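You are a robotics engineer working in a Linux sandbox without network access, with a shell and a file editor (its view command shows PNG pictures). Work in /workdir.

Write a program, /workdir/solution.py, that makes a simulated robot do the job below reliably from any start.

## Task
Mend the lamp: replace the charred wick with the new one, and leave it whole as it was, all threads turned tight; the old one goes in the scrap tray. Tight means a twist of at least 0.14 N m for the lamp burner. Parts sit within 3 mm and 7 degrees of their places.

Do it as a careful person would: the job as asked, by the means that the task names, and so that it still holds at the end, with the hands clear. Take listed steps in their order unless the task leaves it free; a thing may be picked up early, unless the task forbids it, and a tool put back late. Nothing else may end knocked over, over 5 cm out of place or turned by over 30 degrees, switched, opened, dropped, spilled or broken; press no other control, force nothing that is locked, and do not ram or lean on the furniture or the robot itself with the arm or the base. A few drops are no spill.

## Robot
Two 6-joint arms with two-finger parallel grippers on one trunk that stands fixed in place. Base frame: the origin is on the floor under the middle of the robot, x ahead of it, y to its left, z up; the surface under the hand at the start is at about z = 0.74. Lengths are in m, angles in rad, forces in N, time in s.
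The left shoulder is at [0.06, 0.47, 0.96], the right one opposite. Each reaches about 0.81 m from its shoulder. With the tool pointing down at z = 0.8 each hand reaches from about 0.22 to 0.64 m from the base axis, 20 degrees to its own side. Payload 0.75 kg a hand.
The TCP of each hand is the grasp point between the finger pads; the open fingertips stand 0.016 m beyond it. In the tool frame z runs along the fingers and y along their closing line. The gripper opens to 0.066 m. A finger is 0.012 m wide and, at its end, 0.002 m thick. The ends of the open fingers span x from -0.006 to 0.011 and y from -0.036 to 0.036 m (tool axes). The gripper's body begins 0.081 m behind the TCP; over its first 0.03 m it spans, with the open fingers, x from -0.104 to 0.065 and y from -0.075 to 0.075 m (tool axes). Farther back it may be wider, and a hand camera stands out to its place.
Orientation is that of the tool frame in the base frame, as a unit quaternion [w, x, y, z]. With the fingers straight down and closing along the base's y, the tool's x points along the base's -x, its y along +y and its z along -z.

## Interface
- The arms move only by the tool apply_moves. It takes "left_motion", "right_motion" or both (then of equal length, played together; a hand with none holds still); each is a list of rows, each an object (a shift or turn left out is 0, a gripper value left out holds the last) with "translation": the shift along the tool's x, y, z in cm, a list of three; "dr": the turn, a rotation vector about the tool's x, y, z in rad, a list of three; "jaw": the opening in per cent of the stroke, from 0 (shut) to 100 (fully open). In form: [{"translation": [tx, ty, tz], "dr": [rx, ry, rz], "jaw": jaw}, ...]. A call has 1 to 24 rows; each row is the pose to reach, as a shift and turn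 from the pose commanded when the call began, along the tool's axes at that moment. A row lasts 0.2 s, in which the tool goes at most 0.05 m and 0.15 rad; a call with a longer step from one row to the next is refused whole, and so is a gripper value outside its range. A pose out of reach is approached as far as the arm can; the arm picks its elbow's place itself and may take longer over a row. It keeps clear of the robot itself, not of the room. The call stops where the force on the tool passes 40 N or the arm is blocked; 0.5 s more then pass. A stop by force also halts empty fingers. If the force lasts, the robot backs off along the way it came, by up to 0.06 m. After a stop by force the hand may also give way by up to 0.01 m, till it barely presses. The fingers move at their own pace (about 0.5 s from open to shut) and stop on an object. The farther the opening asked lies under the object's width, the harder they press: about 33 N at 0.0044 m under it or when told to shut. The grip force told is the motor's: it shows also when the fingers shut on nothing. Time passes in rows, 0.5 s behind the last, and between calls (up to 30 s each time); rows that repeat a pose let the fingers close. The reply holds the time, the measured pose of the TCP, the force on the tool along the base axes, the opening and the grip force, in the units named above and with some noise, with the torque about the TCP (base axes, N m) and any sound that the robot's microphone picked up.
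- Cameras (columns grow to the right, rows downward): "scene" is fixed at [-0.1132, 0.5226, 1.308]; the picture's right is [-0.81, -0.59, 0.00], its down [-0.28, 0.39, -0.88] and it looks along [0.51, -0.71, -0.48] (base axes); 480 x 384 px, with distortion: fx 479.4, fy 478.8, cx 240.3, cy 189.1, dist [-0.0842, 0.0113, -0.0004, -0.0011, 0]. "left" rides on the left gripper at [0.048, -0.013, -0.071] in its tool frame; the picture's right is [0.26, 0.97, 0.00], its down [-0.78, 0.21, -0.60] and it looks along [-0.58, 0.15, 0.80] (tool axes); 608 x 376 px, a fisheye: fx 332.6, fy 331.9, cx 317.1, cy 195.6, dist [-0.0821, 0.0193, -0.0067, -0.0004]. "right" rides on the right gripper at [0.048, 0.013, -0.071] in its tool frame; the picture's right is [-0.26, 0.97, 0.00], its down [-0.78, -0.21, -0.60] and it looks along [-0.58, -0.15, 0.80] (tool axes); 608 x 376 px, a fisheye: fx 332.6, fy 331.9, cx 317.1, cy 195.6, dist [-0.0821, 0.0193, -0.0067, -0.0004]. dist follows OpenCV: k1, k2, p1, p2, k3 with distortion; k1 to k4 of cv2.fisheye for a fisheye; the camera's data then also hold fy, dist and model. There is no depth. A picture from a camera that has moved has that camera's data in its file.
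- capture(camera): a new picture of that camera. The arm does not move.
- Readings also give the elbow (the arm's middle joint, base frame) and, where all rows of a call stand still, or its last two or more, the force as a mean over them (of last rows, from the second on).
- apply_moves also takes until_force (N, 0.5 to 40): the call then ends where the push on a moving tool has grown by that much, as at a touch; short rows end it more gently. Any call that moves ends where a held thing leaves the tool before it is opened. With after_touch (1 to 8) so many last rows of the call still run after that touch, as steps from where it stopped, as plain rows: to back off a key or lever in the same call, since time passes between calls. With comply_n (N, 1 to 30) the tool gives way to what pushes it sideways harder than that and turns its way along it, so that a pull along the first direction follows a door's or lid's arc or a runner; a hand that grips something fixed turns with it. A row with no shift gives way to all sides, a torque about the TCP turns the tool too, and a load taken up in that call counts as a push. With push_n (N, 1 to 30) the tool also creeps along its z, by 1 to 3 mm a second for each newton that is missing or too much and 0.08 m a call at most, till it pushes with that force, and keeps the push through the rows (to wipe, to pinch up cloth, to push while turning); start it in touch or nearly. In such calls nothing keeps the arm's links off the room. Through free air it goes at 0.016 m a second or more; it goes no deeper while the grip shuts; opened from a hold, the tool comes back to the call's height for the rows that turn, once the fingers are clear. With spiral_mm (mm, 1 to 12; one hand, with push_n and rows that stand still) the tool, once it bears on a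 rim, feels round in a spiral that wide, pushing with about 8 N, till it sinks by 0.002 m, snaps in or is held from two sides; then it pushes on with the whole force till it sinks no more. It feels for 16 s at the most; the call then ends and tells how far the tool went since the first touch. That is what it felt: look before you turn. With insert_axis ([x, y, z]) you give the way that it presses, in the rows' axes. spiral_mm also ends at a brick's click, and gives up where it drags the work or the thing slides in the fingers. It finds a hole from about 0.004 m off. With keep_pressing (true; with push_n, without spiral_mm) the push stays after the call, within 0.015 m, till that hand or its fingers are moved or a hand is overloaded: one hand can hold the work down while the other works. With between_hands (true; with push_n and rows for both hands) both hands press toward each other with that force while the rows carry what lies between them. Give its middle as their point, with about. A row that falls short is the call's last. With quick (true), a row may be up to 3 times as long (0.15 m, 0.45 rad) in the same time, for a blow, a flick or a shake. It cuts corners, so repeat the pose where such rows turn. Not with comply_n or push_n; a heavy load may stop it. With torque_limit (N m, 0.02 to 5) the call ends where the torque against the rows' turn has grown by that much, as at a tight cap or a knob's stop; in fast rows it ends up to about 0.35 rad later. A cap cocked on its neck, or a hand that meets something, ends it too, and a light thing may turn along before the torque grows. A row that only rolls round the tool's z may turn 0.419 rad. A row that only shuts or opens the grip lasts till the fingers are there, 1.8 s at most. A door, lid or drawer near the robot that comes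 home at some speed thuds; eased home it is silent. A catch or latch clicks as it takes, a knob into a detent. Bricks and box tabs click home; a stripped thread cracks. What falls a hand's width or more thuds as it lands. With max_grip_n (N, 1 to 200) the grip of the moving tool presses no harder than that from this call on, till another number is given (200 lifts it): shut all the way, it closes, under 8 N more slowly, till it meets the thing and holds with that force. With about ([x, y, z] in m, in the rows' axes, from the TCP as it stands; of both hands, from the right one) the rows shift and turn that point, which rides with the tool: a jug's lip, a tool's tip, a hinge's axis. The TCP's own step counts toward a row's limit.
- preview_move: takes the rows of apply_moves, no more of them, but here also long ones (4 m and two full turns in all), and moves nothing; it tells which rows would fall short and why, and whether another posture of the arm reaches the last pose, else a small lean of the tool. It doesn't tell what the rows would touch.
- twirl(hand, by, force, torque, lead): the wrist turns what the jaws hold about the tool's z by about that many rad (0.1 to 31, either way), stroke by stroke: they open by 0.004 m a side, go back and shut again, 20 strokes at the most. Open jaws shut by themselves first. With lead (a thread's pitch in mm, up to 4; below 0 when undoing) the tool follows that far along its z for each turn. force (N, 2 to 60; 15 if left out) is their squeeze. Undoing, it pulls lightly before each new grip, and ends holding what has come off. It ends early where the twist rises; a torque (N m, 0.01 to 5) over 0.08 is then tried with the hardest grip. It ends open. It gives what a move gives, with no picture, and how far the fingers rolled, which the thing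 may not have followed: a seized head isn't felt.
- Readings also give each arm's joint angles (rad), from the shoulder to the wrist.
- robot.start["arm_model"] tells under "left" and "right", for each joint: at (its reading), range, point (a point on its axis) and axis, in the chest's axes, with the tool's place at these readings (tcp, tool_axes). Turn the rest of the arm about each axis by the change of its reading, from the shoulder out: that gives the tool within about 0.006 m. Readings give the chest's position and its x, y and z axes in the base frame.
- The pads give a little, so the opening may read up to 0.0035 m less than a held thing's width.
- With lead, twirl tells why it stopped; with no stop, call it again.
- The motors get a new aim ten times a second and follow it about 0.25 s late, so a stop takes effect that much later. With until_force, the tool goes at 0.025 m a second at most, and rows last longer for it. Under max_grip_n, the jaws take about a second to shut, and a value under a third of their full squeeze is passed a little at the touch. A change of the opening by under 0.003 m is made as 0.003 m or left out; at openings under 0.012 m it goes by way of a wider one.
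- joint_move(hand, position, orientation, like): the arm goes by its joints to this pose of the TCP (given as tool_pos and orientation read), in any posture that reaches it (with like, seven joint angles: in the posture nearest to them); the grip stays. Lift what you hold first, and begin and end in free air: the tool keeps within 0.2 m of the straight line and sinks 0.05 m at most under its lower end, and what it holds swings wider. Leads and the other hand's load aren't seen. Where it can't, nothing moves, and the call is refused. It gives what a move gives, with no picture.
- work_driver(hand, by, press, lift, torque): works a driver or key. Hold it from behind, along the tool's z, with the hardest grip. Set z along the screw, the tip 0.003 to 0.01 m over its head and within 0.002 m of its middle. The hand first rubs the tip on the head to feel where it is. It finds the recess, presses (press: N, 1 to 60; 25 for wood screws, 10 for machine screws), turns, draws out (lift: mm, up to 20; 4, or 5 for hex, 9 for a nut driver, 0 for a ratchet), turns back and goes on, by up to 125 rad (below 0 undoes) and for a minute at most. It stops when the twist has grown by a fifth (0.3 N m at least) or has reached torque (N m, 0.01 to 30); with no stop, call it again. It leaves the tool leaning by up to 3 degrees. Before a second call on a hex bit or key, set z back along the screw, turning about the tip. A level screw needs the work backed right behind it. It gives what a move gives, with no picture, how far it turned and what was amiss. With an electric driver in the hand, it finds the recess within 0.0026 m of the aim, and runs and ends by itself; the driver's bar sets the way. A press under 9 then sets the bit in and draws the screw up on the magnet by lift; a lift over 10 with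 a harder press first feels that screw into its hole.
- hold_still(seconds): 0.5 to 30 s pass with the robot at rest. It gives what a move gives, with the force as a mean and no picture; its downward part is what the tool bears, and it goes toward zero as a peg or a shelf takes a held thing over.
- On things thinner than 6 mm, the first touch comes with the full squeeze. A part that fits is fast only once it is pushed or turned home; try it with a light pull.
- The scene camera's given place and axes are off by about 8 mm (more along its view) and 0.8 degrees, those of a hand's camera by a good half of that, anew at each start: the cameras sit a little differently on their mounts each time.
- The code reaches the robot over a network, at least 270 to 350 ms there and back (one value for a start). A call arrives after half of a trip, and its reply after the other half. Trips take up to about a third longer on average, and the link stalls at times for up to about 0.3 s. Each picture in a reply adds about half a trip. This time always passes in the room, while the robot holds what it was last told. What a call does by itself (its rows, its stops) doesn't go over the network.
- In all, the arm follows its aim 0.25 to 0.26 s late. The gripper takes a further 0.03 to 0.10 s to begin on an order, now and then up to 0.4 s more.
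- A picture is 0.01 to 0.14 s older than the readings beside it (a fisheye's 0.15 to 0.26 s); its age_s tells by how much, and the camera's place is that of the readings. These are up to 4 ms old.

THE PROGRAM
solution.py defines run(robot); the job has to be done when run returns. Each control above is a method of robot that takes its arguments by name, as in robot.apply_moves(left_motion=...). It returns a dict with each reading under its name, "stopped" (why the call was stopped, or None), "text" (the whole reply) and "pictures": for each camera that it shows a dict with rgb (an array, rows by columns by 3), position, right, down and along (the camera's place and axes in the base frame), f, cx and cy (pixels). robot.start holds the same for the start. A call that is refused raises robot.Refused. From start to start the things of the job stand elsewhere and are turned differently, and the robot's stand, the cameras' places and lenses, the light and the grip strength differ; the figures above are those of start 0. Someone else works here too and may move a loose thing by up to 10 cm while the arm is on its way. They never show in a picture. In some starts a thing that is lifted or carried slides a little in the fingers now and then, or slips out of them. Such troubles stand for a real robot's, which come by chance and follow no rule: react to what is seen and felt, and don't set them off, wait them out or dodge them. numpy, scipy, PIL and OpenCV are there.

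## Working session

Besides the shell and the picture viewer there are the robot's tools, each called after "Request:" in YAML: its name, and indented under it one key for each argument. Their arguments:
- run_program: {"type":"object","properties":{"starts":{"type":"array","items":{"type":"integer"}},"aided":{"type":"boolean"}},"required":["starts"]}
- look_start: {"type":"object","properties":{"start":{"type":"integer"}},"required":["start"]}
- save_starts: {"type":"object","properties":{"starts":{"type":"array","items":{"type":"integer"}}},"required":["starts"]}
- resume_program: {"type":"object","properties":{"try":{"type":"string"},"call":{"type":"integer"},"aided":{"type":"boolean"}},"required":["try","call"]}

Start 0 reads:
time_s: 0.0
left_tool_pos: [0.3494, 0.2295, 1.057]
left_orientation: [-0.009, 0.002, 1.0, 0.006]
left_force: [0.6, 0.4, 1.9]
left_torque: [0.08, -0.01, -0.01]
left_gripper_width: 0.066
left_finger_force: 0.0
left_joint angles: [0.691, 0.07, 0.0, 1.496, 0.002, 1.599, 0.688]
left_elbow: [0.122, 0.419, 1.2549]
right_tool_pos: [0.279, -0.0739, 1.0758]
right_orientation: [-0.005, -0.003, 1.0, -0.01]
right_force: [0.1, 0.7, 0.7]
right_torque: [0.0, -0.01, 0.0]
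right_gripper_width: 0.066
right_finger_force: 0.1
right_joint angles: [1.065, 0.363, 0.0, 1.019, 0.002, 1.782, 1.059]
right_elbow: [0.1391, -0.3279, 1.219]
chest position: [-0.0001, 0.0001, 0.96]
chest axes: [[1.0, -0.0002, 0.0], [0.0002, 1.0, 0.0], [0.0, 0.0, 1.0]]
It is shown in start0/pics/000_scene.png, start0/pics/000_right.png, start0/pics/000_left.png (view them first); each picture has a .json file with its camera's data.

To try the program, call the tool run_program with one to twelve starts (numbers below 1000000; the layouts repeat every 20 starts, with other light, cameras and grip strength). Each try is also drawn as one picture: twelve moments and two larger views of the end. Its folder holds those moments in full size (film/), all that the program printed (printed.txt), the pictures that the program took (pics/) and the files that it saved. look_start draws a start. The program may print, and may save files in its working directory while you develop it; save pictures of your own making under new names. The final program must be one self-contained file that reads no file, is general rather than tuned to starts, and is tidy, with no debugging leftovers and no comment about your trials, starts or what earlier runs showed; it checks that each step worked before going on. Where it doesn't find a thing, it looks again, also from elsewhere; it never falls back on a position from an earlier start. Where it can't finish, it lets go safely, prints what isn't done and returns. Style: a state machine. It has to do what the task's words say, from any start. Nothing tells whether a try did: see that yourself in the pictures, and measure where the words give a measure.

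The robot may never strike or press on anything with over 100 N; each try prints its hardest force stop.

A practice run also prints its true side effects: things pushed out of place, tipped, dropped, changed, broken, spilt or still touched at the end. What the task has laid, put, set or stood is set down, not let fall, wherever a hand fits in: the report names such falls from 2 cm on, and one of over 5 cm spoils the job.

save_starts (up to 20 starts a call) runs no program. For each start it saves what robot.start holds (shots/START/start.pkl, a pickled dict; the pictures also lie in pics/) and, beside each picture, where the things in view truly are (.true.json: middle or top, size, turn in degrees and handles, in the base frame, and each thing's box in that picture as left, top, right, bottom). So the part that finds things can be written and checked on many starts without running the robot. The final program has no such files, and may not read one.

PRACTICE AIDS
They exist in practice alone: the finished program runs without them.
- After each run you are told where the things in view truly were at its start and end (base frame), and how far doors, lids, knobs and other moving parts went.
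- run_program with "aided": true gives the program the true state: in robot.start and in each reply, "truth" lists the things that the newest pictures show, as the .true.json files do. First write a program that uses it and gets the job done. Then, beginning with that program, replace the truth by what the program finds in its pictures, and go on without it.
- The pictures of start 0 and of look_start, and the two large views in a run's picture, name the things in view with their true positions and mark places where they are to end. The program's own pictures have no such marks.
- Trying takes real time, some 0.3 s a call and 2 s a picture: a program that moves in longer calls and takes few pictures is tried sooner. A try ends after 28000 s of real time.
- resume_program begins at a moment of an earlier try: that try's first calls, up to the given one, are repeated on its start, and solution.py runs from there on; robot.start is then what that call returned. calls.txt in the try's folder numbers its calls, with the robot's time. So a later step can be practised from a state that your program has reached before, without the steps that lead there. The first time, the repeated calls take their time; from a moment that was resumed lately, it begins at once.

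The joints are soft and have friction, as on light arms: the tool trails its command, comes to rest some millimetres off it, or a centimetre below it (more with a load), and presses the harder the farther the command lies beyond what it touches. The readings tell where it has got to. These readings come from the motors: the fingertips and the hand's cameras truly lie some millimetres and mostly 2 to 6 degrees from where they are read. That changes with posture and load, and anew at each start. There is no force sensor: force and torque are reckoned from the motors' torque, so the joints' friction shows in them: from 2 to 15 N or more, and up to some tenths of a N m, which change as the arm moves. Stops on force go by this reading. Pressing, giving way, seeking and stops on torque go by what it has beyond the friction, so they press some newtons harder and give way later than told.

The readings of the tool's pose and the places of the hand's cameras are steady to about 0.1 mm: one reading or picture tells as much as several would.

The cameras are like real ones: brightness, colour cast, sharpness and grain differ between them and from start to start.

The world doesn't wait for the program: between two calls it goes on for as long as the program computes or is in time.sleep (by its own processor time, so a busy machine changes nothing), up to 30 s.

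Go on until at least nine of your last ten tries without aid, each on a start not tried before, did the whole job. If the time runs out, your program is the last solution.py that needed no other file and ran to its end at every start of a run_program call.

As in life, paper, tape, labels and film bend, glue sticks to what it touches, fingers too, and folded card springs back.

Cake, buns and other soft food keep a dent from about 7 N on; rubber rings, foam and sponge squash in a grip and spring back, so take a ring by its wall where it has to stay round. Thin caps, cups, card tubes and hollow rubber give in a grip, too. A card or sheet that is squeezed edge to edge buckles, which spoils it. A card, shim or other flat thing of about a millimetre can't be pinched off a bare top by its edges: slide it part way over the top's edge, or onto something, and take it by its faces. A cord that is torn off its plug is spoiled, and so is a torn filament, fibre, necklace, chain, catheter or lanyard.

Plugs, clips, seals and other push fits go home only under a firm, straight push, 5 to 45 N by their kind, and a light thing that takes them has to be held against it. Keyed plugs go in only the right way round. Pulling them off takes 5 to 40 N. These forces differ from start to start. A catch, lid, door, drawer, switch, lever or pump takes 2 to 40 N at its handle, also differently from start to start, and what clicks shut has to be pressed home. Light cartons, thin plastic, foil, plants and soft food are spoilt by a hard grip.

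```bash
cd /workdir; ls -laR . | head -50; cat start0/pics/*.json; nproc; free -g; python3 -c "import numpy, scipy, cv2, PIL; print(numpy.__version__, scipy.__version__, cv2.__version__, PIL.__version__)"; python3 --version
```

```text
.:
total 16
drwxr-xr-x  4 agent agent 4096 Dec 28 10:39 .
drwxr-xr-x 22 root  root  4096 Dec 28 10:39 ..
drwxr-xr-x  2 agent agent 4096 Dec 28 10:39 pics
drwxr-xr-x  3 agent agent 4096 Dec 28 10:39 start0

./pics:
total 8
drwxr-xr-x 2 agent agent 4096 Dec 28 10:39 .
drwxr-xr-x 4 agent agent 4096 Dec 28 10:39 ..

./start0:
total 12
drwxr-xr-x 3 agent agent 4096 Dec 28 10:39 .
drwxr-xr-x 4 agent agent 4096 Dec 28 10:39 ..
drwxr-xr-x 2 agent agent 4096 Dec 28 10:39 pics

./start0/pics:
total 988
drwxr-xr-x 2 agent agent   4096 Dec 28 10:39 .
drwxr-xr-x 3 agent agent   4096 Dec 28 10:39 ..
-rw-r--r-- 1 agent agent    273 Jan  1  1970 000_left.json
-rw-r--r-- 1 agent agent 310767 Jan  1  1970 000_left.png
-rw-r--r-- 1 agent agent    279 Jan  1  1970 000_right.json
-rw-r--r-- 1 agent agent 345161 Jan  1  1970 000_right.png
-rw-r--r-- 1 agent agent    277 Jan  1  1970 000_scene.json
-rw-r--r-- 1 agent agent 327765 Jan  1  1970 000_scene.png
{"position": [0.3033, 0.2166, 1.128], "right": [-0.254, 0.967, 0.0157], "down": [0.7859, 0.1969, 0.5862], "along": [0.5638, 0.1612, -0.8101], "f": 332.6, "cx": 317.1, "cy": 195.6, "fy": 331.9, "dist": [-0.0821, 0.0193, -0.0067, -0.0004], "model": "fisheye", "age_s": 0.197}{"position": [0.2304, -0.0594, 1.1468], "right": [0.2491, 0.9682, -0.0214], "down": [0.7832, -0.1884, 0.5925], "along": [0.5696, -0.1643, -0.8053], "f": 332.6, "cx": 317.1, "cy": 195.6, "fy": 331.9, "dist": [-0.0821, 0.0193, -0.0067, -0.0004], "model": "fisheye", "age_s": 0.232}{"position": [-0.1132, 0.5226, 1.308], "right": [-0.8097, -0.5868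, 0.0], "down": [-0.2827, 0.39, -0.8763], "along": [0.5143, -0.7096, -0.4817], "f": 479.4, "cx": 240.3, "cy": 189.1, "fy": 478.8, "dist": [-0.0842, 0.0113, -0.0004, -0.0011, 0], "model": "radial", "age_s": 0.054}2
               total        used        free      shared  buff/cache   available
Mem:               3           0           3           0           0           3
Swap:              0           0           0
2.3.5 1.16.1 4.12.0 12.3.0
Python 3.13.15
```

View /workdir/start0/pics/000_scene.png

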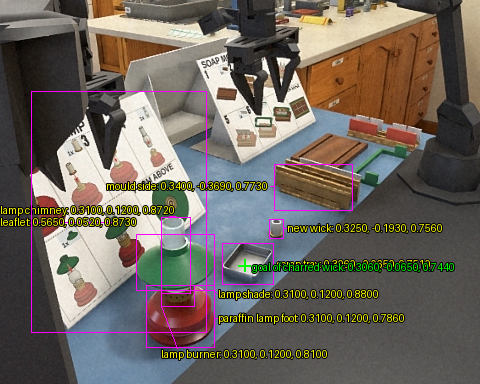

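View /workdir/start0/pics/000_right.png

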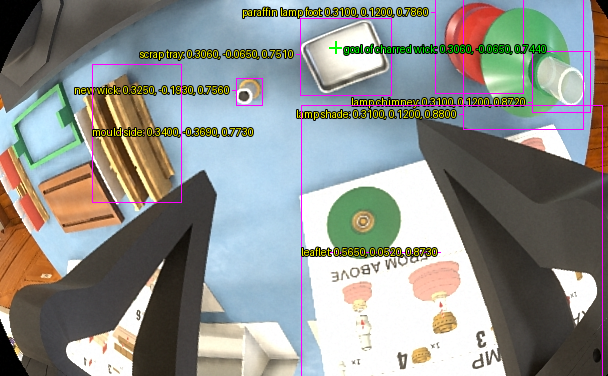

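View /workdir/start0/pics/000_left.png

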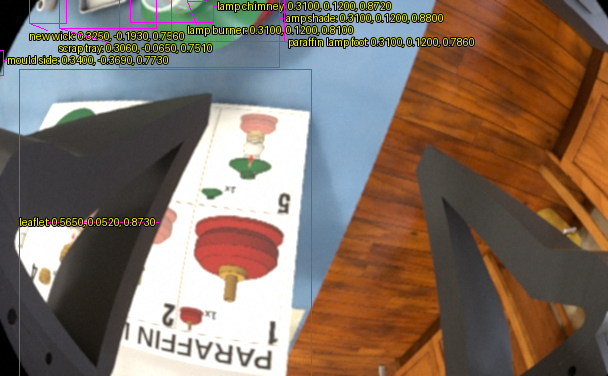

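Request:
save_starts:
  starts: [0,1,2,3,4,5,6,7,8,9,10,11,12,13,14,15,16,17,18,19]

```text
shots/0: start.pkl, pics/000_scene.true.json, pics/000_right.true.json, pics/000_left.true.json
shots/1: start.pkl, pics/000_scene.true.json, pics/000_right.true.json, pics/000_left.true.json
shots/2: start.pkl, pics/000_scene.true.json, pics/000_right.true.json, pics/000_left.true.json
shots/3: start.pkl, pics/000_scene.true.json, pics/000_right.true.json, pics/000_left.true.json
shots/4: start.pkl, pics/000_scene.true.json, pics/000_right.true.json, pics/000_left.true.json
shots/5: start.pkl, pics/000_scene.true.json, pics/000_right.true.json, pics/000_left.true.json
shots/6: start.pkl, pics/000_scene.true.json, pics/000_right.true.json, pics/000_left.true.json
shots/7: start.pkl, pics/000_scene.true.json, pics/000_right.true.json, pics/000_left.true.json
shots/8: start.pkl, pics/000_scene.true.json, pics/000_right.true.json, pics/000_left.true.json
shots/9: start.pkl, pics/000_scene.true.json, pics/000_right.true.json, pics/000_left.true.json
shots/10: start.pkl, pics/000_scene.true.json, pics/000_right.true.json, pics/000_left.true.json
shots/11: start.pkl, pics/000_scene.true.json, pics/000_right.true.json, pics/000_left.true.json
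shots/12: start.pkl, pics/000_scene.true.json, pics/000_right.true.json, pics/000_left.true.json
shots/13: start.pkl, pics/000_scene.true.json, pics/000_right.true.json, pics/000_left.true.json
shots/14: start.pkl, pics/000_scene.true.json, pics/000_right.true.json, pics/000_left.true.json
shots/15: start.pkl, pics/000_scene.true.json, pics/000_right.true.json, pics/000_left.true.json
shots/16: start.pkl, pics/000_scene.true.json, pics/000_right.true.json, pics/000_left.true.json
shots/17: start.pkl, pics/000_scene.true.json, pics/000_right.true.json, pics/000_left.true.json
shots/18: start.pkl, pics/000_scene.true.json, pics/000_right.true.json, pics/000_left.true.json
shots/19: start.pkl, pics/000_scene.true.json, pics/000_right.true.json, pics/000_left.true.json
```

```bash
cd /workdir; ls -R shots/0; for c in scene right left; do echo $c; cat shots/0/pics/000_$c.true.json; echo; done; python3 -c "
import pickle
s=pickle.load(open('shots/0/start.pkl','rb'))
for k,v in s.items():
    if k=='pictures':
        for c,p in v.items(): print(c,{a:(b.shape if a=='rgb' else b) for a,b in p.items()})
    else: print(k, v)
"
```

```text
shots/0:
pics
start.pkl

shots/0/pics:
000_left.json
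000_left.png
000_left.true.json
000_right.json
000_right.png
000_right.true.json
000_scene.json
000_scene.png
000_scene.true.json
scene
{"time_s": 0.0, "things": [{"name": "new wick", "centre": [0.325, -0.193, 0.756], "size": [0.028, 0.027, 0.032], "yaw": -69.0, "tilt": 0, "foot_top_z": [0.74, 0.772], "box": [269, 219, 283, 238]}, {"name": "lamp chimney", "centre": [0.31, 0.12, 0.872], "size": [0.057, 0.057, 0.126], "yaw": -90.0, "tilt": 0, "foot_top_z": [0.809, 0.935], "box": [161, 217, 190, 293]}, {"name": "lamp shade", "centre": [0.31, 0.12, 0.88], "size": [0.118, 0.118, 0.042], "yaw": -90.0, "tilt": 0, "foot_top_z": [0.859, 0.901], "box": [136, 234, 214, 290]}, {"name": "lamp burner", "centre": [0.31, 0.12, 0.81], "size": [0.052, 0.052, 0.033], "yaw": -90.0, "tilt": 0, "foot_top_z": [0.794, 0.827], "box": [161, 285, 194, 306]}, {"name": "lamp scrap", "top": [0.306, -0.065, 0.744], "size": [0.084, 0.064], "yaw": 101.0}, {"name": "paraffin lamp foot", "centre": [0.31, 0.12, 0.786], "size": [0.112, 0.112, 0.092], "yaw": -90.0, "tilt": 0, "foot_top_z": [0.74, 0.832], "box": [146, 285, 214, 347]}, {"name": "scrap tray", "centre": [0.306, -0.065, 0.751], "size": [0.09, 0.07, 0.022], "yaw": 101.0, "tilt": 0, "foot_top_z": [0.74, 0.762], "box": [222, 243, 273, 284]}, {"name": "leaflet", "centre": [0.565, 0.052, 0.873], "size": [0.42, 0.193, 0.265], "yaw": -82.0, "tilt": 0, "foot_top_z": [0.74, 1.005], "box": [31, 91, 206, 332]}, {"name": "mould side", "centre": [0.34, -0.369, 0.773], "size": [0.2, 0.013, 0.055], "yaw": 180.0, "tilt": 0, "foot_top_z": [0.746, 0.801], "box": [274, 164, 352, 210]}]}
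right
{"time_s": 0.0, "things": [{"name": "new wick", "centre": [0.325, -0.193, 0.756], "size": [0.028, 0.027, 0.032], "yaw": -69.0, "tilt": 0, "foot_top_z": [0.74, 0.772], "box": [236, 78, 262, 105]}, {"name": "lamp chimney", "centre": [0.31, 0.12, 0.872], "size": [0.057, 0.057, 0.126], "yaw": -90.0, "tilt": 0, "foot_top_z": [0.809, 0.935], "box": [532, 51, 590, 112]}, {"name": "lamp shade", "centre": [0.31, 0.12, 0.88], "size": [0.118, 0.118, 0.042], "yaw": -90.0, "tilt": 0, "foot_top_z": [0.859, 0.901], "box": [463, -12, 583, 129]}, {"name": "lamp burner", "centre": [0.31, 0.12, 0.81], "size": [0.052, 0.052, 0.033], "yaw": -90.0, "tilt": 0, "foot_top_z": [0.794, 0.827]}, {"name": "lamp scrap", "top": [0.306, -0.065, 0.744], "size": [0.084, 0.064], "yaw": 101.0}, {"name": "paraffin lamp foot", "centre": [0.31, 0.12, 0.786], "size": [0.112, 0.112, 0.092], "yaw": -90.0, "tilt": 0, "foot_top_z": [0.74, 0.832], "box": [435, -8, 523, 93]}, {"name": "scrap tray", "centre": [0.306, -0.065, 0.751], "size": [0.09, 0.07, 0.022], "yaw": 101.0, "tilt": 0, "foot_top_z": [0.74, 0.762], "box": [300, 18, 391, 95]}, {"name": "leaflet", "centre": [0.565, 0.052, 0.873], "size": [0.42, 0.193, 0.265], "yaw": -82.0, "tilt": 0, "foot_top_z": [0.74, 1.005], "box": [301, 105, 602, 402]}, {"name": "mould side", "centre": [0.34, -0.369, 0.773], "size": [0.2, 0.013, 0.055], "yaw": 180.0, "tilt": 0, "foot_top_z": [0.746, 0.801], "box": [92, 64, 181, 202]}]}
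left
{"time_s": 0.0, "things": [{"name": "new wick", "centre": [0.325, -0.193, 0.756], "size": [0.028, 0.027, 0.032], "yaw": -69.0, "tilt": 0, "foot_top_z": [0.74, 0.772], "box": [29, -17, 66, 23]}, {"name": "lamp chimney", "centre": [0.31, 0.12, 0.872], "size": [0.057, 0.057, 0.126], "yaw": -90.0, "tilt": 0, "foot_top_z": [0.809, 0.935], "box": [130, -48, 213, 22]}, {"name": "lamp shade", "centre": [0.31, 0.12, 0.88], "size": [0.118, 0.118, 0.042], "yaw": -90.0, "tilt": 0, "foot_top_z": [0.859, 0.901], "box": [119, -83, 279, 67]}, {"name": "lamp burner", "centre": [0.31, 0.12, 0.81], "size": [0.052, 0.052, 0.033], "yaw": -90.0, "tilt": 0, "foot_top_z": [0.794, 0.827], "box": [187, -24, 206, 1]}, {"name": "lamp scrap", "top": [0.306, -0.065, 0.744], "size": [0.084, 0.064], "yaw": 101.0}, {"name": "paraffin lamp foot", "centre": [0.31, 0.12, 0.786], "size": [0.112, 0.112, 0.092], "yaw": -90.0, "tilt": 0, "foot_top_z": [0.74, 0.832], "box": [171, -44, 284, 41]}, {"name": "scrap tray", "centre": [0.306, -0.065, 0.751], "size": [0.09, 0.07, 0.022], "yaw": 101.0, "tilt": 0, "foot_top_z": [0.74, 0.762], "box": [59, -60, 156, 28]}, {"name": "leaflet", "centre": [0.565, 0.052, 0.873], "size": [0.42, 0.193, 0.265], "yaw": -82.0, "tilt": 0, "foot_top_z": [0.74, 1.005], "box": [19, 69, 311, 378]}, {"name": "mould side", "centre": [0.34, -0.369, 0.773], "size": [0.2, 0.013, 0.055], "yaw": 180.0, "tilt": 0, "foot_top_z": [0.746, 0.801], "box": [-11, 50, 3, 75]}]}
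stopped None
text time_s: 0.0
left_tool_pos: [0.3494, 0.2295, 1.057]
left_orientation: [-0.009, 0.002, 1.0, 0.006]
left_force: [0.6, 0.4, 1.9]
left_torque: [0.08, -0.01, -0.01]
left_gripper_width: 0.066
left_finger_force: 0.0
left_joint angles: [0.691, 0.07, 0.0, 1.496, 0.002, 1.599, 0.688]
left_elbow: [0.122, 0.419, 1.2549]
right_tool_pos: [0.279, -0.0739, 1.0758]
right_orientation: [-0.005, -0.003, 1.0, -0.01]
right_force: [0.1, 0.7, 0.7]
right_torque: [0.0, -0.01, 0.0]
right_gripper_width: 0.066
right_finger_force: 0.1
right_joint angles: [1.065, 0.363, 0.0, 1.019, 0.002, 1.782, 1.059]
right_elbow: [0.1391, -0.3279, 1.219]
chest position: [-0.0001, 0.0001, 0.96]
chest axes: [[1.0, -0.0002, 0.0], [0.0002, 1.0, 0.0], [0.0, 0.0, 1.0]]
time_s 0.0
left_tool_pos [0.3494, 0.2295, 1.057]
left_orientation [-0.009, 0.002, 1.0, 0.006]
left_force [0.6, 0.4, 1.9]
left_torque [0.08, -0.01, -0.01]
left_gripper_width 0.066
left_finger_force 0.0
left_joint angles [0.691, 0.07, 0.0, 1.496, 0.002, 1.599, 0.688]
left_elbow [0.122, 0.419, 1.2549]
right_tool_pos [0.279, -0.0739, 1.0758]
right_orientation [-0.005, -0.003, 1.0, -0.01]
right_force [0.1, 0.7, 0.7]
right_torque [0.0, -0.01, 0.0]
right_gripper_width 0.066
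right_finger_force 0.1
right_joint angles [1.065, 0.363, 0.0, 1.019, 0.002, 1.782, 1.059]
right_elbow [0.1391, -0.3279, 1.219]
chest position [-0.0001, 0.0001, 0.96]
chest axes [[1.0, -0.0002, 0.0], [0.0002, 1.0, 0.0], [0.0, 0.0, 1.0]]
scene {'position': array([-0.1132,  0.5226,  1.308 ]), 'right': array([-0.8097, -0.5868,  0.    ]), 'down': array([-0.2827,  0.39  , -0.8763]), 'along': array([ 0.5143, -0.7096, -0.4817]), 'f': 479.4, 'cx': 240.3, 'cy': 189.1, 'fy': 478.8, 'dist': array([-0.0842,  0.0113, -0.0004, -0.0011,  0.    ]), 'model': 'radial', 'age_s': 0.054, 'rgb': (384, 480, 3)}
right {'position': array([ 0.2304, -0.0594,  1.1468]), 'right': array([ 0.2491,  0.9682, -0.0214]), 'down': array([ 0.7832, -0.1884,  0.5925]), 'along': array([ 0.5696, -0.1643, -0.8053]), 'f': 332.6, 'cx': 317.1, 'cy': 195.6, 'fy': 331.9, 'dist': array([-0.0821,  0.0193, -0.0067, -0.0004]), 'model': 'fisheye', 'age_s': 0.232, 'rgb': (376, 608, 3)}
left {'position': array([0.3033, 0.2166, 1.128 ]), 'right': array([-0.254 ,  0.967 ,  0.0157]), 'down': array([0.7859, 0.1969, 0.5862]), 'along': array([ 0.5638,  0.1612, -0.8101]), 'f': 332.6, 'cx': 317.1, 'cy': 195.6, 'fy': 331.9, 'dist': array([-0.0821,  0.0193, -0.0067, -0.0004]), 'model': 'fisheye', 'age_s': 0.197, 'rgb': (376, 608, 3)}
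arm_model {'left': {'at': [0.69202, 0.07034, 0.0, 1.49505, 0.00192, 1.5982, 0.68818], 'range': [[-3.05433, 3.05433], [-1.81514, 1.22173], [0.0, 0.0], [0.03491, 3.10669], [-3.05433, 3.05433], [-1.8326, 2.19911], [-3.05433, 3.05433]], 'point': [[0.06, 0.47, -0.048], [0.06, 0.47, 0.0], [0.06, 0.47, 0.0], [0.122, 0.4186, 0.2951], [0.276, 0.291, 0.2961], [0.353, 0.2272, 0.2967], [0.3511, 0.2285, 0.192]], 'axis': [[0.0, 0.0, -1.0], [0.6381, 0.77, 0.0], [0.0, 0.0, 0.0], [0.6381, 0.77, 0.0], [-0.77, 0.6381, -0.0053], [0.6381, 0.77, -0.002], [0.0182, -0.0125, 0.9998]], 'slides': [False, False, False, False, False, False, False], 'tcp': [0.3494, 0.2297, 0.097], 'tool_axes': [[-0.9998, 0.003, 0.0175], [0.0032, 0.9999, 0.0125], [-0.0174, 0.0125, -0.9998]]}, 'right': {'at': [1.06535, 0.36338, 0.0, 1.01875, 0.00122, 1.78181, 1.05889], 'range': [[-3.05433, 3.05433], [-1.81514, 1.22173], [0.0, 0.0], [0.03491, 3.10669], [-3.05433, 3.05433], [-1.8326, 2.19911], [-3.05433, 3.05433]], 'point': [[0.06, -0.47, -0.0481], [0.06, -0.47, 0.0], [0.06, -0.47, 0.0], [0.1386, -0.328, 0.2592], [0.2337, -0.1561, 0.2967], [0.2813, -0.0702, 0.3155], [0.2801, -0.0722, 0.2108]], 'axis': [[0.0, 0.0, 1.0], [-0.8749, 0.4843, 0.0], [0.0, 0.0, 0.0], [-0.8749, 0.4843, 0.0], [0.4757, 0.8594, 0.1875], [-0.875, 0.484, 0.0013], [-0.0119, -0.0189, -0.9998]], 'slides': [False, False, False, False, False, False, False], 'tcp': [0.279, -0.074, 0.1158], 'tool_axes': [[-0.9999, -0.0058, 0.0112], [-0.006, 0.9998, -0.0189], [-0.0111, -0.0189, -0.9998]]}}
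```

```bash
cd /workdir; mkdir -p dev view; cat > dev/list.py <<'E'
import json,pickle,numpy as np
for s in range(20):
    t={}
    for c in ['scene','left','right']:
        for th in json.load(open(f'shots/{s}/pics/000_{c}.true.json'))['things']:
            t[th['name']]=th
    st=pickle.load(open(f'shots/{s}/start.pkl','rb'))
    print('==',s, st['left_tool_pos'],st['right_tool_pos'],st['chest position'], st['pictures']['scene']['position'])
    for n,th in t.items():
        print('   ',n,th.get('centre',th.get('top')),th['size'],th.get('yaw'),th.get('tilt'),th.get('foot_top_z'))
E
python3 dev/list.py
```

```text
== 0 [0.3494, 0.2295, 1.057] [0.279, -0.0739, 1.0758] [-0.0001, 0.0001, 0.96] [-0.1132  0.5226  1.308 ]
    new wick [0.325, -0.193, 0.756] [0.028, 0.027, 0.032] -69.0 0 [0.74, 0.772]
    lamp chimney [0.31, 0.12, 0.872] [0.057, 0.057, 0.126] -90.0 0 [0.809, 0.935]
    lamp shade [0.31, 0.12, 0.88] [0.118, 0.118, 0.042] -90.0 0 [0.859, 0.901]
    lamp burner [0.31, 0.12, 0.81] [0.052, 0.052, 0.033] -90.0 0 [0.794, 0.827]
    lamp scrap [0.306, -0.065, 0.744] [0.084, 0.064] 101.0 None None
    paraffin lamp foot [0.31, 0.12, 0.786] [0.112, 0.112, 0.092] -90.0 0 [0.74, 0.832]
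    scrap tray [0.306, -0.065, 0.751] [0.09, 0.07, 0.022] 101.0 0 [0.74, 0.762]
    leaflet [0.565, 0.052, 0.873] [0.42, 0.193, 0.265] -82.0 0 [0.74, 1.005]
    mould side [0.34, -0.369, 0.773] [0.2, 0.013, 0.055] 180.0 0 [0.746, 0.801]
== 1 [0.2602, 0.1274, 1.0868] [0.3652, -0.2019, 1.0096] [-0.0, -0.0, 0.9601] [ 0.1873 -0.6801  1.4209]
    new wick [0.36, -0.101, 0.756] [0.028, 0.027, 0.032] -155.0 0 [0.74, 0.772]
    lamp chimney [0.36, 0.07, 0.872] [0.057, 0.057, 0.126] -90.0 0 [0.809, 0.935]
    lamp shade [0.36, 0.07, 0.88] [0.118, 0.118, 0.042] -90.0 0 [0.859, 0.901]
    lamp burner [0.36, 0.07, 0.81] [0.052, 0.052, 0.033] -90.0 0 [0.794, 0.827]
    lamp scrap [0.46, -0.27, 0.744] [0.084, 0.064] -90.0 None None
    scrap tray [0.46, -0.27, 0.751] [0.09, 0.07, 0.022] -90.0 0 [0.74, 0.762]
    mould side [0.39, -0.462, 0.773] [0.2, 0.013, 0.055] 180.0 0 [0.746, 0.801]
    paraffin lamp foot [0.36, 0.07, 0.786] [0.112, 0.112, 0.092] -90.0 0 [0.74, 0.832]
    leaflet [0.687, -0.076, 0.873] [0.42, 0.193, 0.265] -91.0 0 [0.74, 1.005]
    long divider [0.39, -0.509, 0.77] [0.169, 0.004, 0.047] 0.0 0 [0.746, 0.793]
== 2 [0.3502, 0.3744, 1.0582] [0.2854, -0.0393, 1.0686] [-0.0001, -0.0, 0.96] [ 0.165  -0.6515  1.1875]
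    new wick [0.34, 0.037, 0.756] [0.028, 0.027, 0.032] -130.0 0 [0.74, 0.772]
    lamp chimney [0.36, 0.17, 0.872] [0.057, 0.057, 0.126] -90.0 0 [0.809, 0.935]
    lamp shade [0.36, 0.17, 0.88] [0.118, 0.118, 0.042] -90.0 0 [0.859, 0.901]
    lamp burner [0.36, 0.17, 0.81] [0.052, 0.052, 0.033] -90.0 0 [0.794, 0.827]
    charred wick [0.36, 0.17, 0.818] [0.028, 0.027, 0.032] -90.0 0 [0.802, 0.834]
    lamp scrap [0.344, -0.07, 0.744] [0.084, 0.064] -58.0 None None
    scrap tray [0.344, -0.07, 0.751] [0.09, 0.07, 0.022] -58.0 0 [0.74, 0.762]
    paraffin lamp foot [0.36, 0.17, 0.786] [0.112, 0.112, 0.092] -90.0 0 [0.74, 0.832]
    mould side [0.39, -0.362, 0.773] [0.2, 0.013, 0.055] 180.0 0 [0.746, 0.801]
== 3 [0.3071, 0.177, 1.1067] [0.3438, -0.075, 1.0078] [0.0002, 0.0, 0.9601] [ 0.394  -0.6566  1.3999]
    new wick [0.333, 0.019, 0.756] [0.028, 0.027, 0.032] 19.0 0 [0.74, 0.772]
    lamp chimney [0.46, 0.07, 0.872] [0.057, 0.057, 0.126] -90.0 0 [0.809, 0.935]
    lamp shade [0.46, 0.07, 0.88] [0.118, 0.118, 0.042] -90.0 0 [0.859, 0.901]
    lamp burner [0.46, 0.07, 0.81] [0.052, 0.052, 0.033] -90.0 0 [0.794, 0.827]
    lamp scrap [0.354, -0.076, 0.744] [0.084, 0.064] -22.0 None None
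    scrap tray [0.354, -0.076, 0.751] [0.09, 0.07, 0.022] -22.0 0 [0.74, 0.762]
    paraffin lamp foot [0.46, 0.07, 0.786] [0.112, 0.112, 0.092] -90.0 0 [0.74, 0.832]
    leaflet [0.72, 0.025, 0.873] [0.42, 0.193, 0.265] -71.0 0 [0.74, 1.005]
    mould side [0.49, -0.419, 0.773] [0.2, 0.013, 0.055] 180.0 0 [0.746, 0.801]
== 4 [0.3159, 0.1604, 1.0447] [0.2828, -0.0548, 1.0815] [0.0002, 0.0001, 0.9601] [-0.1525 -1.0335  1.3242]
    new wick [0.432, -0.034, 0.756] [0.028, 0.027, 0.032] 172.0 0 [0.74, 0.772]
    lamp chimney [0.36, 0.12, 0.872] [0.057, 0.057, 0.126] -90.0 0 [0.809, 0.935]
    lamp shade [0.36, 0.12, 0.88] [0.118, 0.118, 0.042] -90.0 0 [0.859, 0.901]
    lamp burner [0.36, 0.12, 0.81] [0.052, 0.052, 0.033] -90.0 0 [0.794, 0.827]
    lamp scrap [0.325, -0.235, 0.744] [0.084, 0.064] -19.0 None None
    paraffin lamp foot [0.36, 0.12, 0.786] [0.112, 0.112, 0.092] -90.0 0 [0.74, 0.832]
    leaflet [0.595, 0.032, 0.873] [0.42, 0.193, 0.265] -92.0 0 [0.74, 1.005]
    scrap tray [0.325, -0.235, 0.751] [0.09, 0.07, 0.022] -19.0 0 [0.74, 0.762]
== 5 [0.3219, 0.147, 1.0576] [0.3248, -0.138, 1.0089] [-0.0002, 0.0, 0.96] [ 0.2215 -0.7983  1.3415]
    new wick [0.465, -0.255, 0.756] [0.028, 0.027, 0.032] -116.0 0 [0.74, 0.772]
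    lamp chimney [0.46, 0.07, 0.872] [0.057, 0.057, 0.126] -90.0 0 [0.809, 0.935]
    lamp shade [0.46, 0.07, 0.88] [0.118, 0.118, 0.042] -90.0 0 [0.859, 0.901]
    lamp burner [0.46, 0.07, 0.81] [0.052, 0.052, 0.033] -90.0 0 [0.794, 0.827]
    lamp scrap [0.439, -0.054, 0.744] [0.084, 0.064] -166.0 None None
    scrap tray [0.439, -0.054, 0.751] [0.09, 0.07, 0.022] -166.0 0 [0.74, 0.762]
    paraffin lamp foot [0.46, 0.07, 0.786] [0.112, 0.112, 0.092] -90.0 0 [0.74, 0.832]
    mould side [0.49, -0.462, 0.773] [0.2, 0.013, 0.055] 180.0 0 [0.746, 0.801]
== 6 [0.2937, 0.1981, 1.1332] [0.3458, -0.0644, 1.0077] [0.0, 0.0001, 0.9601] [0.1455 0.7466 1.2498]
    new wick [0.395, -0.036, 0.756] [0.028, 0.027, 0.032] -73.0 0 [0.74, 0.772]
    lamp chimney [0.41, 0.12, 0.872] [0.057, 0.057, 0.126] -90.0 0 [0.809, 0.935]
    lamp shade [0.41, 0.12, 0.88] [0.118, 0.118, 0.042] -90.0 0 [0.859, 0.901]
    lamp burner [0.41, 0.12, 0.81] [0.052, 0.052, 0.033] -90.0 0 [0.794, 0.827]
    lamp scrap [0.303, -0.091, 0.744] [0.084, 0.064] -23.0 None None
    scrap tray [0.303, -0.091, 0.751] [0.09, 0.07, 0.022] -23.0 0 [0.74, 0.762]
    paraffin lamp foot [0.41, 0.12, 0.786] [0.112, 0.112, 0.092] -90.0 0 [0.74, 0.832]
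    mould side [0.44, -0.412, 0.773] [0.2, 0.013, 0.055] 180.0 0 [0.746, 0.801]
    leaflet [0.717, -0.011, 0.873] [0.42, 0.193, 0.265] -110.0 0 [0.74, 1.005]
== 7 [0.3061, 0.1781, 1.064] [0.2752, -0.0876, 1.0658] [0.0001, 0.0, 0.9602] [ 0.2766 -0.6609  1.3007]
    new wick [0.422, -0.172, 0.756] [0.028, 0.027, 0.032] -174.0 0 [0.74, 0.772]
    lamp chimney [0.41, 0.12, 0.872] [0.057, 0.057, 0.126] -90.0 0 [0.809, 0.935]
    lamp shade [0.41, 0.12, 0.88] [0.118, 0.118, 0.042] -90.0 0 [0.859, 0.901]
    lamp burner [0.41, 0.12, 0.81] [0.052, 0.052, 0.033] -90.0 0 [0.794, 0.827]
    lamp scrap [0.485, -0.034, 0.744] [0.084, 0.064] -35.0 None None
    paraffin lamp foot [0.41, 0.12, 0.786] [0.112, 0.112, 0.092] -90.0 0 [0.74, 0.832]
    scrap tray [0.485, -0.034, 0.751] [0.09, 0.07, 0.022] -35.0 0 [0.74, 0.762]
    mould side [0.44, -0.369, 0.773] [0.2, 0.013, 0.055] 180.0 0 [0.746, 0.801]
== 8 [0.3092, 0.1725, 1.113] [0.3399, -0.0932, 1.008] [-0.0001, -0.0, 0.9601] [0.0596 0.9574 1.6036]
    new wick [0.338, -0.182, 0.756] [0.028, 0.027, 0.032] 62.0 0 [0.74, 0.772]
    lamp chimney [0.46, 0.17, 0.872] [0.057, 0.057, 0.126] -90.0 0 [0.809, 0.935]
    lamp shade [0.46, 0.17, 0.88] [0.118, 0.118, 0.042] -90.0 0 [0.859, 0.901]
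    lamp burner [0.46, 0.17, 0.81] [0.052, 0.052, 0.033] -90.0 0 [0.794, 0.827]
    lamp scrap [0.488, -0.045, 0.744] [0.084, 0.064] 68.0 None None
    scrap tray [0.488, -0.045, 0.751] [0.09, 0.07, 0.022] 68.0 0 [0.74, 0.762]
    mould side [0.49, -0.362, 0.773] [0.2, 0.013, 0.055] 180.0 0 [0.746, 0.801]
    paraffin lamp foot [0.46, 0.17, 0.786] [0.112, 0.112, 0.092] -90.0 0 [0.74, 0.832]
    long divider [0.49, -0.409, 0.77] [0.169, 0.004, 0.047] 0.0 0 [0.746, 0.793]
== 9 [0.2935, 0.1988, 1.1359] [0.3457, -0.0674, 1.0077] [-0.0002, -0.0, 0.9598] [-0.1389  0.0118  1.478 ]
    new wick [0.49, -0.086, 0.756] [0.028, 0.027, 0.032] -133.0 0 [0.74, 0.772]
    lamp chimney [0.41, 0.17, 0.872] [0.057, 0.057, 0.126] -90.0 0 [0.809, 0.935]
    lamp shade [0.41, 0.17, 0.88] [0.118, 0.118, 0.042] -90.0 0 [0.859, 0.901]
    lamp burner [0.41, 0.17, 0.81] [0.052, 0.052, 0.033] -90.0 0 [0.794, 0.827]
    lamp scrap [0.342, -0.155, 0.744] [0.084, 0.064] 13.0 None None
    scrap tray [0.342, -0.155, 0.751] [0.09, 0.07, 0.022] 13.0 0 [0.74, 0.762]
    paraffin lamp foot [0.41, 0.17, 0.786] [0.112, 0.112, 0.092] -90.0 0 [0.74, 0.832]
    mould side [0.44, -0.362, 0.773] [0.2, 0.013, 0.055] 180.0 0 [0.746, 0.801]
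    leaflet [0.658, 0.07, 0.873] [0.42, 0.193, 0.265] -97.0 0 [0.74, 1.005]
    long divider [0.44, -0.409, 0.77] [0.169, 0.004, 0.047] 0.0 0 [0.746, 0.793]
== 10 [0.3352, 0.2505, 1.054] [0.3447, -0.0685, 1.0079] [0.0002, 0.0001, 0.9602] [ 0.2431 -0.6416  1.4095]
    new wick [0.334, -0.157, 0.756] [0.028, 0.027, 0.032] 79.0 0 [0.74, 0.772]
    lamp chimney [0.46, 0.17, 0.872] [0.057, 0.057, 0.126] -90.0 0 [0.809, 0.935]
    lamp shade [0.46, 0.17, 0.88] [0.118, 0.118, 0.042] -90.0 0 [0.859, 0.901]
    lamp burner [0.46, 0.17, 0.81] [0.052, 0.052, 0.033] -90.0 0 [0.794, 0.827]
    lamp scrap [0.415, 0.024, 0.744] [0.084, 0.064] 84.0 None None
    scrap tray [0.415, 0.024, 0.751] [0.09, 0.07, 0.022] 84.0 0 [0.74, 0.762]
    paraffin lamp foot [0.46, 0.17, 0.786] [0.112, 0.112, 0.092] -90.0 0 [0.74, 0.832]
    mould side [0.49, -0.362, 0.773] [0.2, 0.013, 0.055] 180.0 0 [0.746, 0.801]
    long divider [0.49, -0.409, 0.77] [0.169, 0.004, 0.047] 0.0 0 [0.746, 0.793]
== 11 [0.2757, 0.2232, 1.1346] [0.3492, -0.0416, 1.007] [-0.0001, 0.0001, 0.96] [-0.211   1.2672  1.7835]
    new wick [0.343, -0.04, 0.756] [0.028, 0.027, 0.032] -31.0 0 [0.74, 0.772]
    lamp chimney [0.41, 0.22, 0.872] [0.057, 0.057, 0.126] -90.0 0 [0.809, 0.935]
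    lamp shade [0.41, 0.22, 0.88] [0.118, 0.118, 0.042] -90.0 0 [0.859, 0.901]
    lamp burner [0.41, 0.22, 0.81] [0.052, 0.052, 0.033] -90.0 0 [0.794, 0.827]
    lamp scrap [0.444, -0.001, 0.744] [0.084, 0.064] -28.0 None None
    scrap tray [0.444, -0.001, 0.751] [0.09, 0.07, 0.022] -28.0 0 [0.74, 0.762]
    mould side [0.44, -0.312, 0.773] [0.2, 0.013, 0.055] 180.0 0 [0.746, 0.801]
    paraffin lamp foot [0.41, 0.22, 0.786] [0.112, 0.112, 0.092] -90.0 0 [0.74, 0.832]
    long divider [0.44, -0.359, 0.77] [0.169, 0.004, 0.047] 0.0 0 [0.746, 0.793]
    leaflet [0.731, 0.03, 0.873] [0.42, 0.193, 0.265] -90.0 0 [0.74, 1.005]
== 12 [0.309, 0.1719, 1.0593] [0.3386, -0.0969, 1.008] [-0.0001, 0.0001, 0.9602] [-0.5061 -1.1153  1.7136]
    new wick [0.302, -0.077, 0.756] [0.028, 0.027, 0.032] 27.0 0 [0.74, 0.772]
    lamp chimney [0.41, 0.12, 0.872] [0.057, 0.057, 0.126] -90.0 0 [0.809, 0.935]
    lamp shade [0.41, 0.12, 0.88] [0.118, 0.118, 0.042] -90.0 0 [0.859, 0.901]
    lamp burner [0.41, 0.12, 0.81] [0.052, 0.052, 0.033] -90.0 0 [0.794, 0.827]
    lamp scrap [0.472, -0.077, 0.744] [0.084, 0.064] -58.0 None None
    scrap tray [0.472, -0.077, 0.751] [0.09, 0.07, 0.022] -58.0 0 [0.74, 0.762]
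    paraffin lamp foot [0.41, 0.12, 0.786] [0.112, 0.112, 0.092] -90.0 0 [0.74, 0.832]
    leaflet [0.664, -0.111, 0.873] [0.42, 0.193, 0.265] -93.0 0 [0.74, 1.005]
    mould side [0.44, -0.413, 0.773] [0.2, 0.013, 0.055] 180.0 0 [0.746, 0.801]
    long divider [0.44, -0.459, 0.77] [0.169, 0.004, 0.047] 0.0 0 [0.746, 0.793]
== 13 [0.3245, 0.141, 1.0094] [0.2701, -0.1017, 1.0699] [-0.0001, -0.0001, 0.9598] [-0.1485 -0.9482  1.4967]
    new wick [0.42, -0.095, 0.756] [0.028, 0.027, 0.032] 151.0 0 [0.74, 0.772]
    lamp chimney [0.46, 0.07, 0.872] [0.057, 0.057, 0.126] -90.0 0 [0.809, 0.935]
    lamp shade [0.46, 0.07, 0.88] [0.118, 0.118, 0.042] -90.0 0 [0.859, 0.901]
    lamp burner [0.46, 0.07, 0.81] [0.052, 0.052, 0.033] -90.0 0 [0.794, 0.827]
    lamp scrap [0.34, -0.274, 0.744] [0.084, 0.064] 91.0 None None
    paraffin lamp foot [0.46, 0.07, 0.786] [0.112, 0.112, 0.092] -90.0 0 [0.74, 0.832]
    scrap tray [0.34, -0.274, 0.751] [0.09, 0.07, 0.022] 91.0 0 [0.74, 0.762]
== 14 [0.3314, 0.2561, 1.0749] [0.3505, -0.0192, 1.0065] [-0.0001, 0.0001, 0.9601] [ 0.3426 -0.7178  1.1464]
    new wick [0.47, 0.029, 0.756] [0.028, 0.027, 0.032] 115.0 0 [0.74, 0.772]
    lamp chimney [0.36, 0.17, 0.872] [0.057, 0.057, 0.126] -90.0 0 [0.809, 0.935]
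    lamp shade [0.36, 0.17, 0.88] [0.118, 0.118, 0.042] -90.0 0 [0.859, 0.901]
    lamp burner [0.36, 0.17, 0.81] [0.052, 0.052, 0.033] -90.0 0 [0.794, 0.827]
    lamp scrap [0.293, -0.009, 0.744] [0.084, 0.064] -57.0 None None
    scrap tray [0.293, -0.009, 0.751] [0.09, 0.07, 0.022] -57.0 0 [0.74, 0.762]
    paraffin lamp foot [0.36, 0.17, 0.786] [0.112, 0.112, 0.092] -90.0 0 [0.74, 0.832]
    leaflet [0.685, 0.05, 0.873] [0.42, 0.193, 0.265] -80.0 0 [0.74, 1.005]
    mould side [0.39, -0.362, 0.773] [0.2, 0.013, 0.055] 180.0 0 [0.746, 0.801]
== 15 [0.3144, 0.1627, 1.0757] [0.3426, -0.0828, 1.0081] [0.0001, 0.0, 0.96] [0.195 0.907 1.534]
    new wick [0.563, -0.164, 0.756] [0.028, 0.027, 0.032] -4.0 0 [0.74, 0.772]
    lamp chimney [0.51, 0.12, 0.872] [0.057, 0.057, 0.126] -90.0 0 [0.809, 0.935]
    lamp shade [0.51, 0.12, 0.88] [0.118, 0.118, 0.042] -90.0 0 [0.859, 0.901]
    lamp burner [0.51, 0.12, 0.81] [0.052, 0.052, 0.033] -90.0 0 [0.794, 0.827]
    lamp scrap [0.432, -0.111, 0.744] [0.084, 0.064] 171.0 None None
    scrap tray [0.432, -0.111, 0.751] [0.09, 0.07, 0.022] 171.0 0 [0.74, 0.762]
    paraffin lamp foot [0.51, 0.12, 0.786] [0.112, 0.112, 0.092] -90.0 0 [0.74, 0.832]
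    mould side [0.54, -0.368, 0.773] [0.2, 0.013, 0.055] 180.0 0 [0.746, 0.801]
== 16 [0.3239, 0.1425, 1.0096] [0.2722, -0.0965, 1.068] [0.0, 0.0001, 0.96] [-0.1193 -0.0032  1.5001]
    new wick [0.369, -0.185, 0.756] [0.028, 0.027, 0.032] -35.0 0 [0.74, 0.772]
    lamp chimney [0.36, 0.07, 0.872] [0.057, 0.057, 0.126] -90.0 0 [0.809, 0.935]
    lamp shade [0.36, 0.07, 0.88] [0.118, 0.118, 0.042] -90.0 0 [0.859, 0.901]
    lamp scrap [0.331, -0.078, 0.744] [0.084, 0.064] 72.0 None None
    paraffin lamp foot [0.36, 0.07, 0.786] [0.112, 0.112, 0.092] -90.0 0 [0.74, 0.832]
    scrap tray [0.331, -0.078, 0.751] [0.09, 0.07, 0.022] 72.0 0 [0.74, 0.762]
    leaflet [0.623, 0.038, 0.873] [0.42, 0.193, 0.265] -99.0 0 [0.74, 1.005]
== 17 [0.2919, 0.2014, 1.1249] [0.3366, -0.1033, 1.0084] [-0.0001, 0.0001, 0.96] [-0.1406  0.0124  1.4765]
    new wick [0.239, 0.038, 0.756] [0.028, 0.027, 0.032] 151.0 0 [0.74, 0.772]
    lamp chimney [0.36, 0.07, 0.872] [0.057, 0.057, 0.126] -90.0 0 [0.809, 0.935]
    lamp shade [0.36, 0.07, 0.88] [0.118, 0.118, 0.042] -90.0 0 [0.859, 0.901]
    lamp scrap [0.386, -0.121, 0.744] [0.084, 0.064] -48.0 None None
    scrap tray [0.386, -0.121, 0.751] [0.09, 0.07, 0.022] -48.0 0 [0.74, 0.762]
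    paraffin lamp foot [0.36, 0.07, 0.786] [0.112, 0.112, 0.092] -90.0 0 [0.74, 0.832]
    leaflet [0.62, -0.185, 0.873] [0.42, 0.193, 0.265] -87.0 0 [0.74, 1.005]
    mould side [0.39, -0.462, 0.773] [0.2, 0.013, 0.055] 180.0 0 [0.746, 0.801]
== 18 [0.2803, 0.385, 1.1289] [0.2859, 0.027, 1.0066] [0.0002, -0.0001, 0.96] [ 0.1798 -0.5525  1.1748]
    new wick [0.401, 0.084, 0.756] [0.028, 0.027, 0.032] -92.0 0 [0.74, 0.772]
    lamp chimney [0.36, 0.22, 0.872] [0.057, 0.057, 0.126] -90.0 0 [0.809, 0.935]
    lamp shade [0.36, 0.22, 0.88] [0.118, 0.118, 0.042] -90.0 0 [0.859, 0.901]
    lamp burner [0.36, 0.22, 0.81] [0.052, 0.052, 0.033] -90.0 0 [0.794, 0.827]
    charred wick [0.36, 0.22, 0.818] [0.028, 0.027, 0.032] -90.0 0 [0.802, 0.834]
    lamp scrap [0.271, 0.024, 0.744] [0.084, 0.064] 38.0 None None
    scrap tray [0.271, 0.024, 0.751] [0.09, 0.07, 0.022] 38.0 0 [0.74, 0.762]
    paraffin lamp foot [0.36, 0.22, 0.786] [0.112, 0.112, 0.092] -90.0 0 [0.74, 0.832]
    mould side [0.39, -0.312, 0.773] [0.2, 0.013, 0.055] 180.0 0 [0.746, 0.801]
    leaflet [0.613, 0.212, 0.873] [0.42, 0.193, 0.265] -86.0 0 [0.74, 1.005]
== 19 [0.4115, 0.4001, 1.0579] [0.3502, -0.0284, 1.0074] [0.0, -0.0, 0.96] [-0.4645 -0.5043  1.3857]
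    new wick [0.395, 0.015, 0.756] [0.028, 0.027, 0.032] 139.0 0 [0.74, 0.772]
    lamp chimney [0.46, 0.22, 0.872] [0.057, 0.057, 0.126] -90.0 0 [0.809, 0.935]
    lamp shade [0.46, 0.22, 0.88] [0.118, 0.118, 0.042] -90.0 0 [0.859, 0.901]
    lamp burner [0.46, 0.22, 0.81] [0.052, 0.052, 0.033] -90.0 0 [0.794, 0.827]
    lamp scrap [0.424, -0.153, 0.744] [0.084, 0.064] -8.0 None None
    scrap tray [0.424, -0.153, 0.751] [0.09, 0.07, 0.022] -8.0 0 [0.74, 0.762]
    paraffin lamp foot [0.46, 0.22, 0.786] [0.112, 0.112, 0.092] -90.0 0 [0.74, 0.832]
    mould side [0.49, -0.312, 0.773] [0.2, 0.013, 0.055] 180.0 0 [0.746, 0.801]
    long divider [0.49, -0.359, 0.77] [0.169, 0.004, 0.047] 0.0 0 [0.746, 0.793]
```

```bash
cd /workdir; cat > dev/mont.py <<'E'
import pickle,numpy as np,cv2
for k in range(0,20,10):
    ims=[]
    for s in range(k,k+10):
        st=pickle.load(open(f'shots/{s}/start.pkl','rb'))
        im=st['pictures']['scene']['rgb'][:,:,::-1].copy()
        cv2.putText(im,str(s),(5,25),0,0.9,(0,255,255),2)
        ims.append(im)
    ims+= [np.zeros_like(ims[0])]*2
    cv2.imwrite(f'view/scene{k}.png',np.vstack([np.hstack(ims[i*4:i*4+4]) for i in range(3)]))
E
python3 dev/mont.py
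```

```text
(no output)
```

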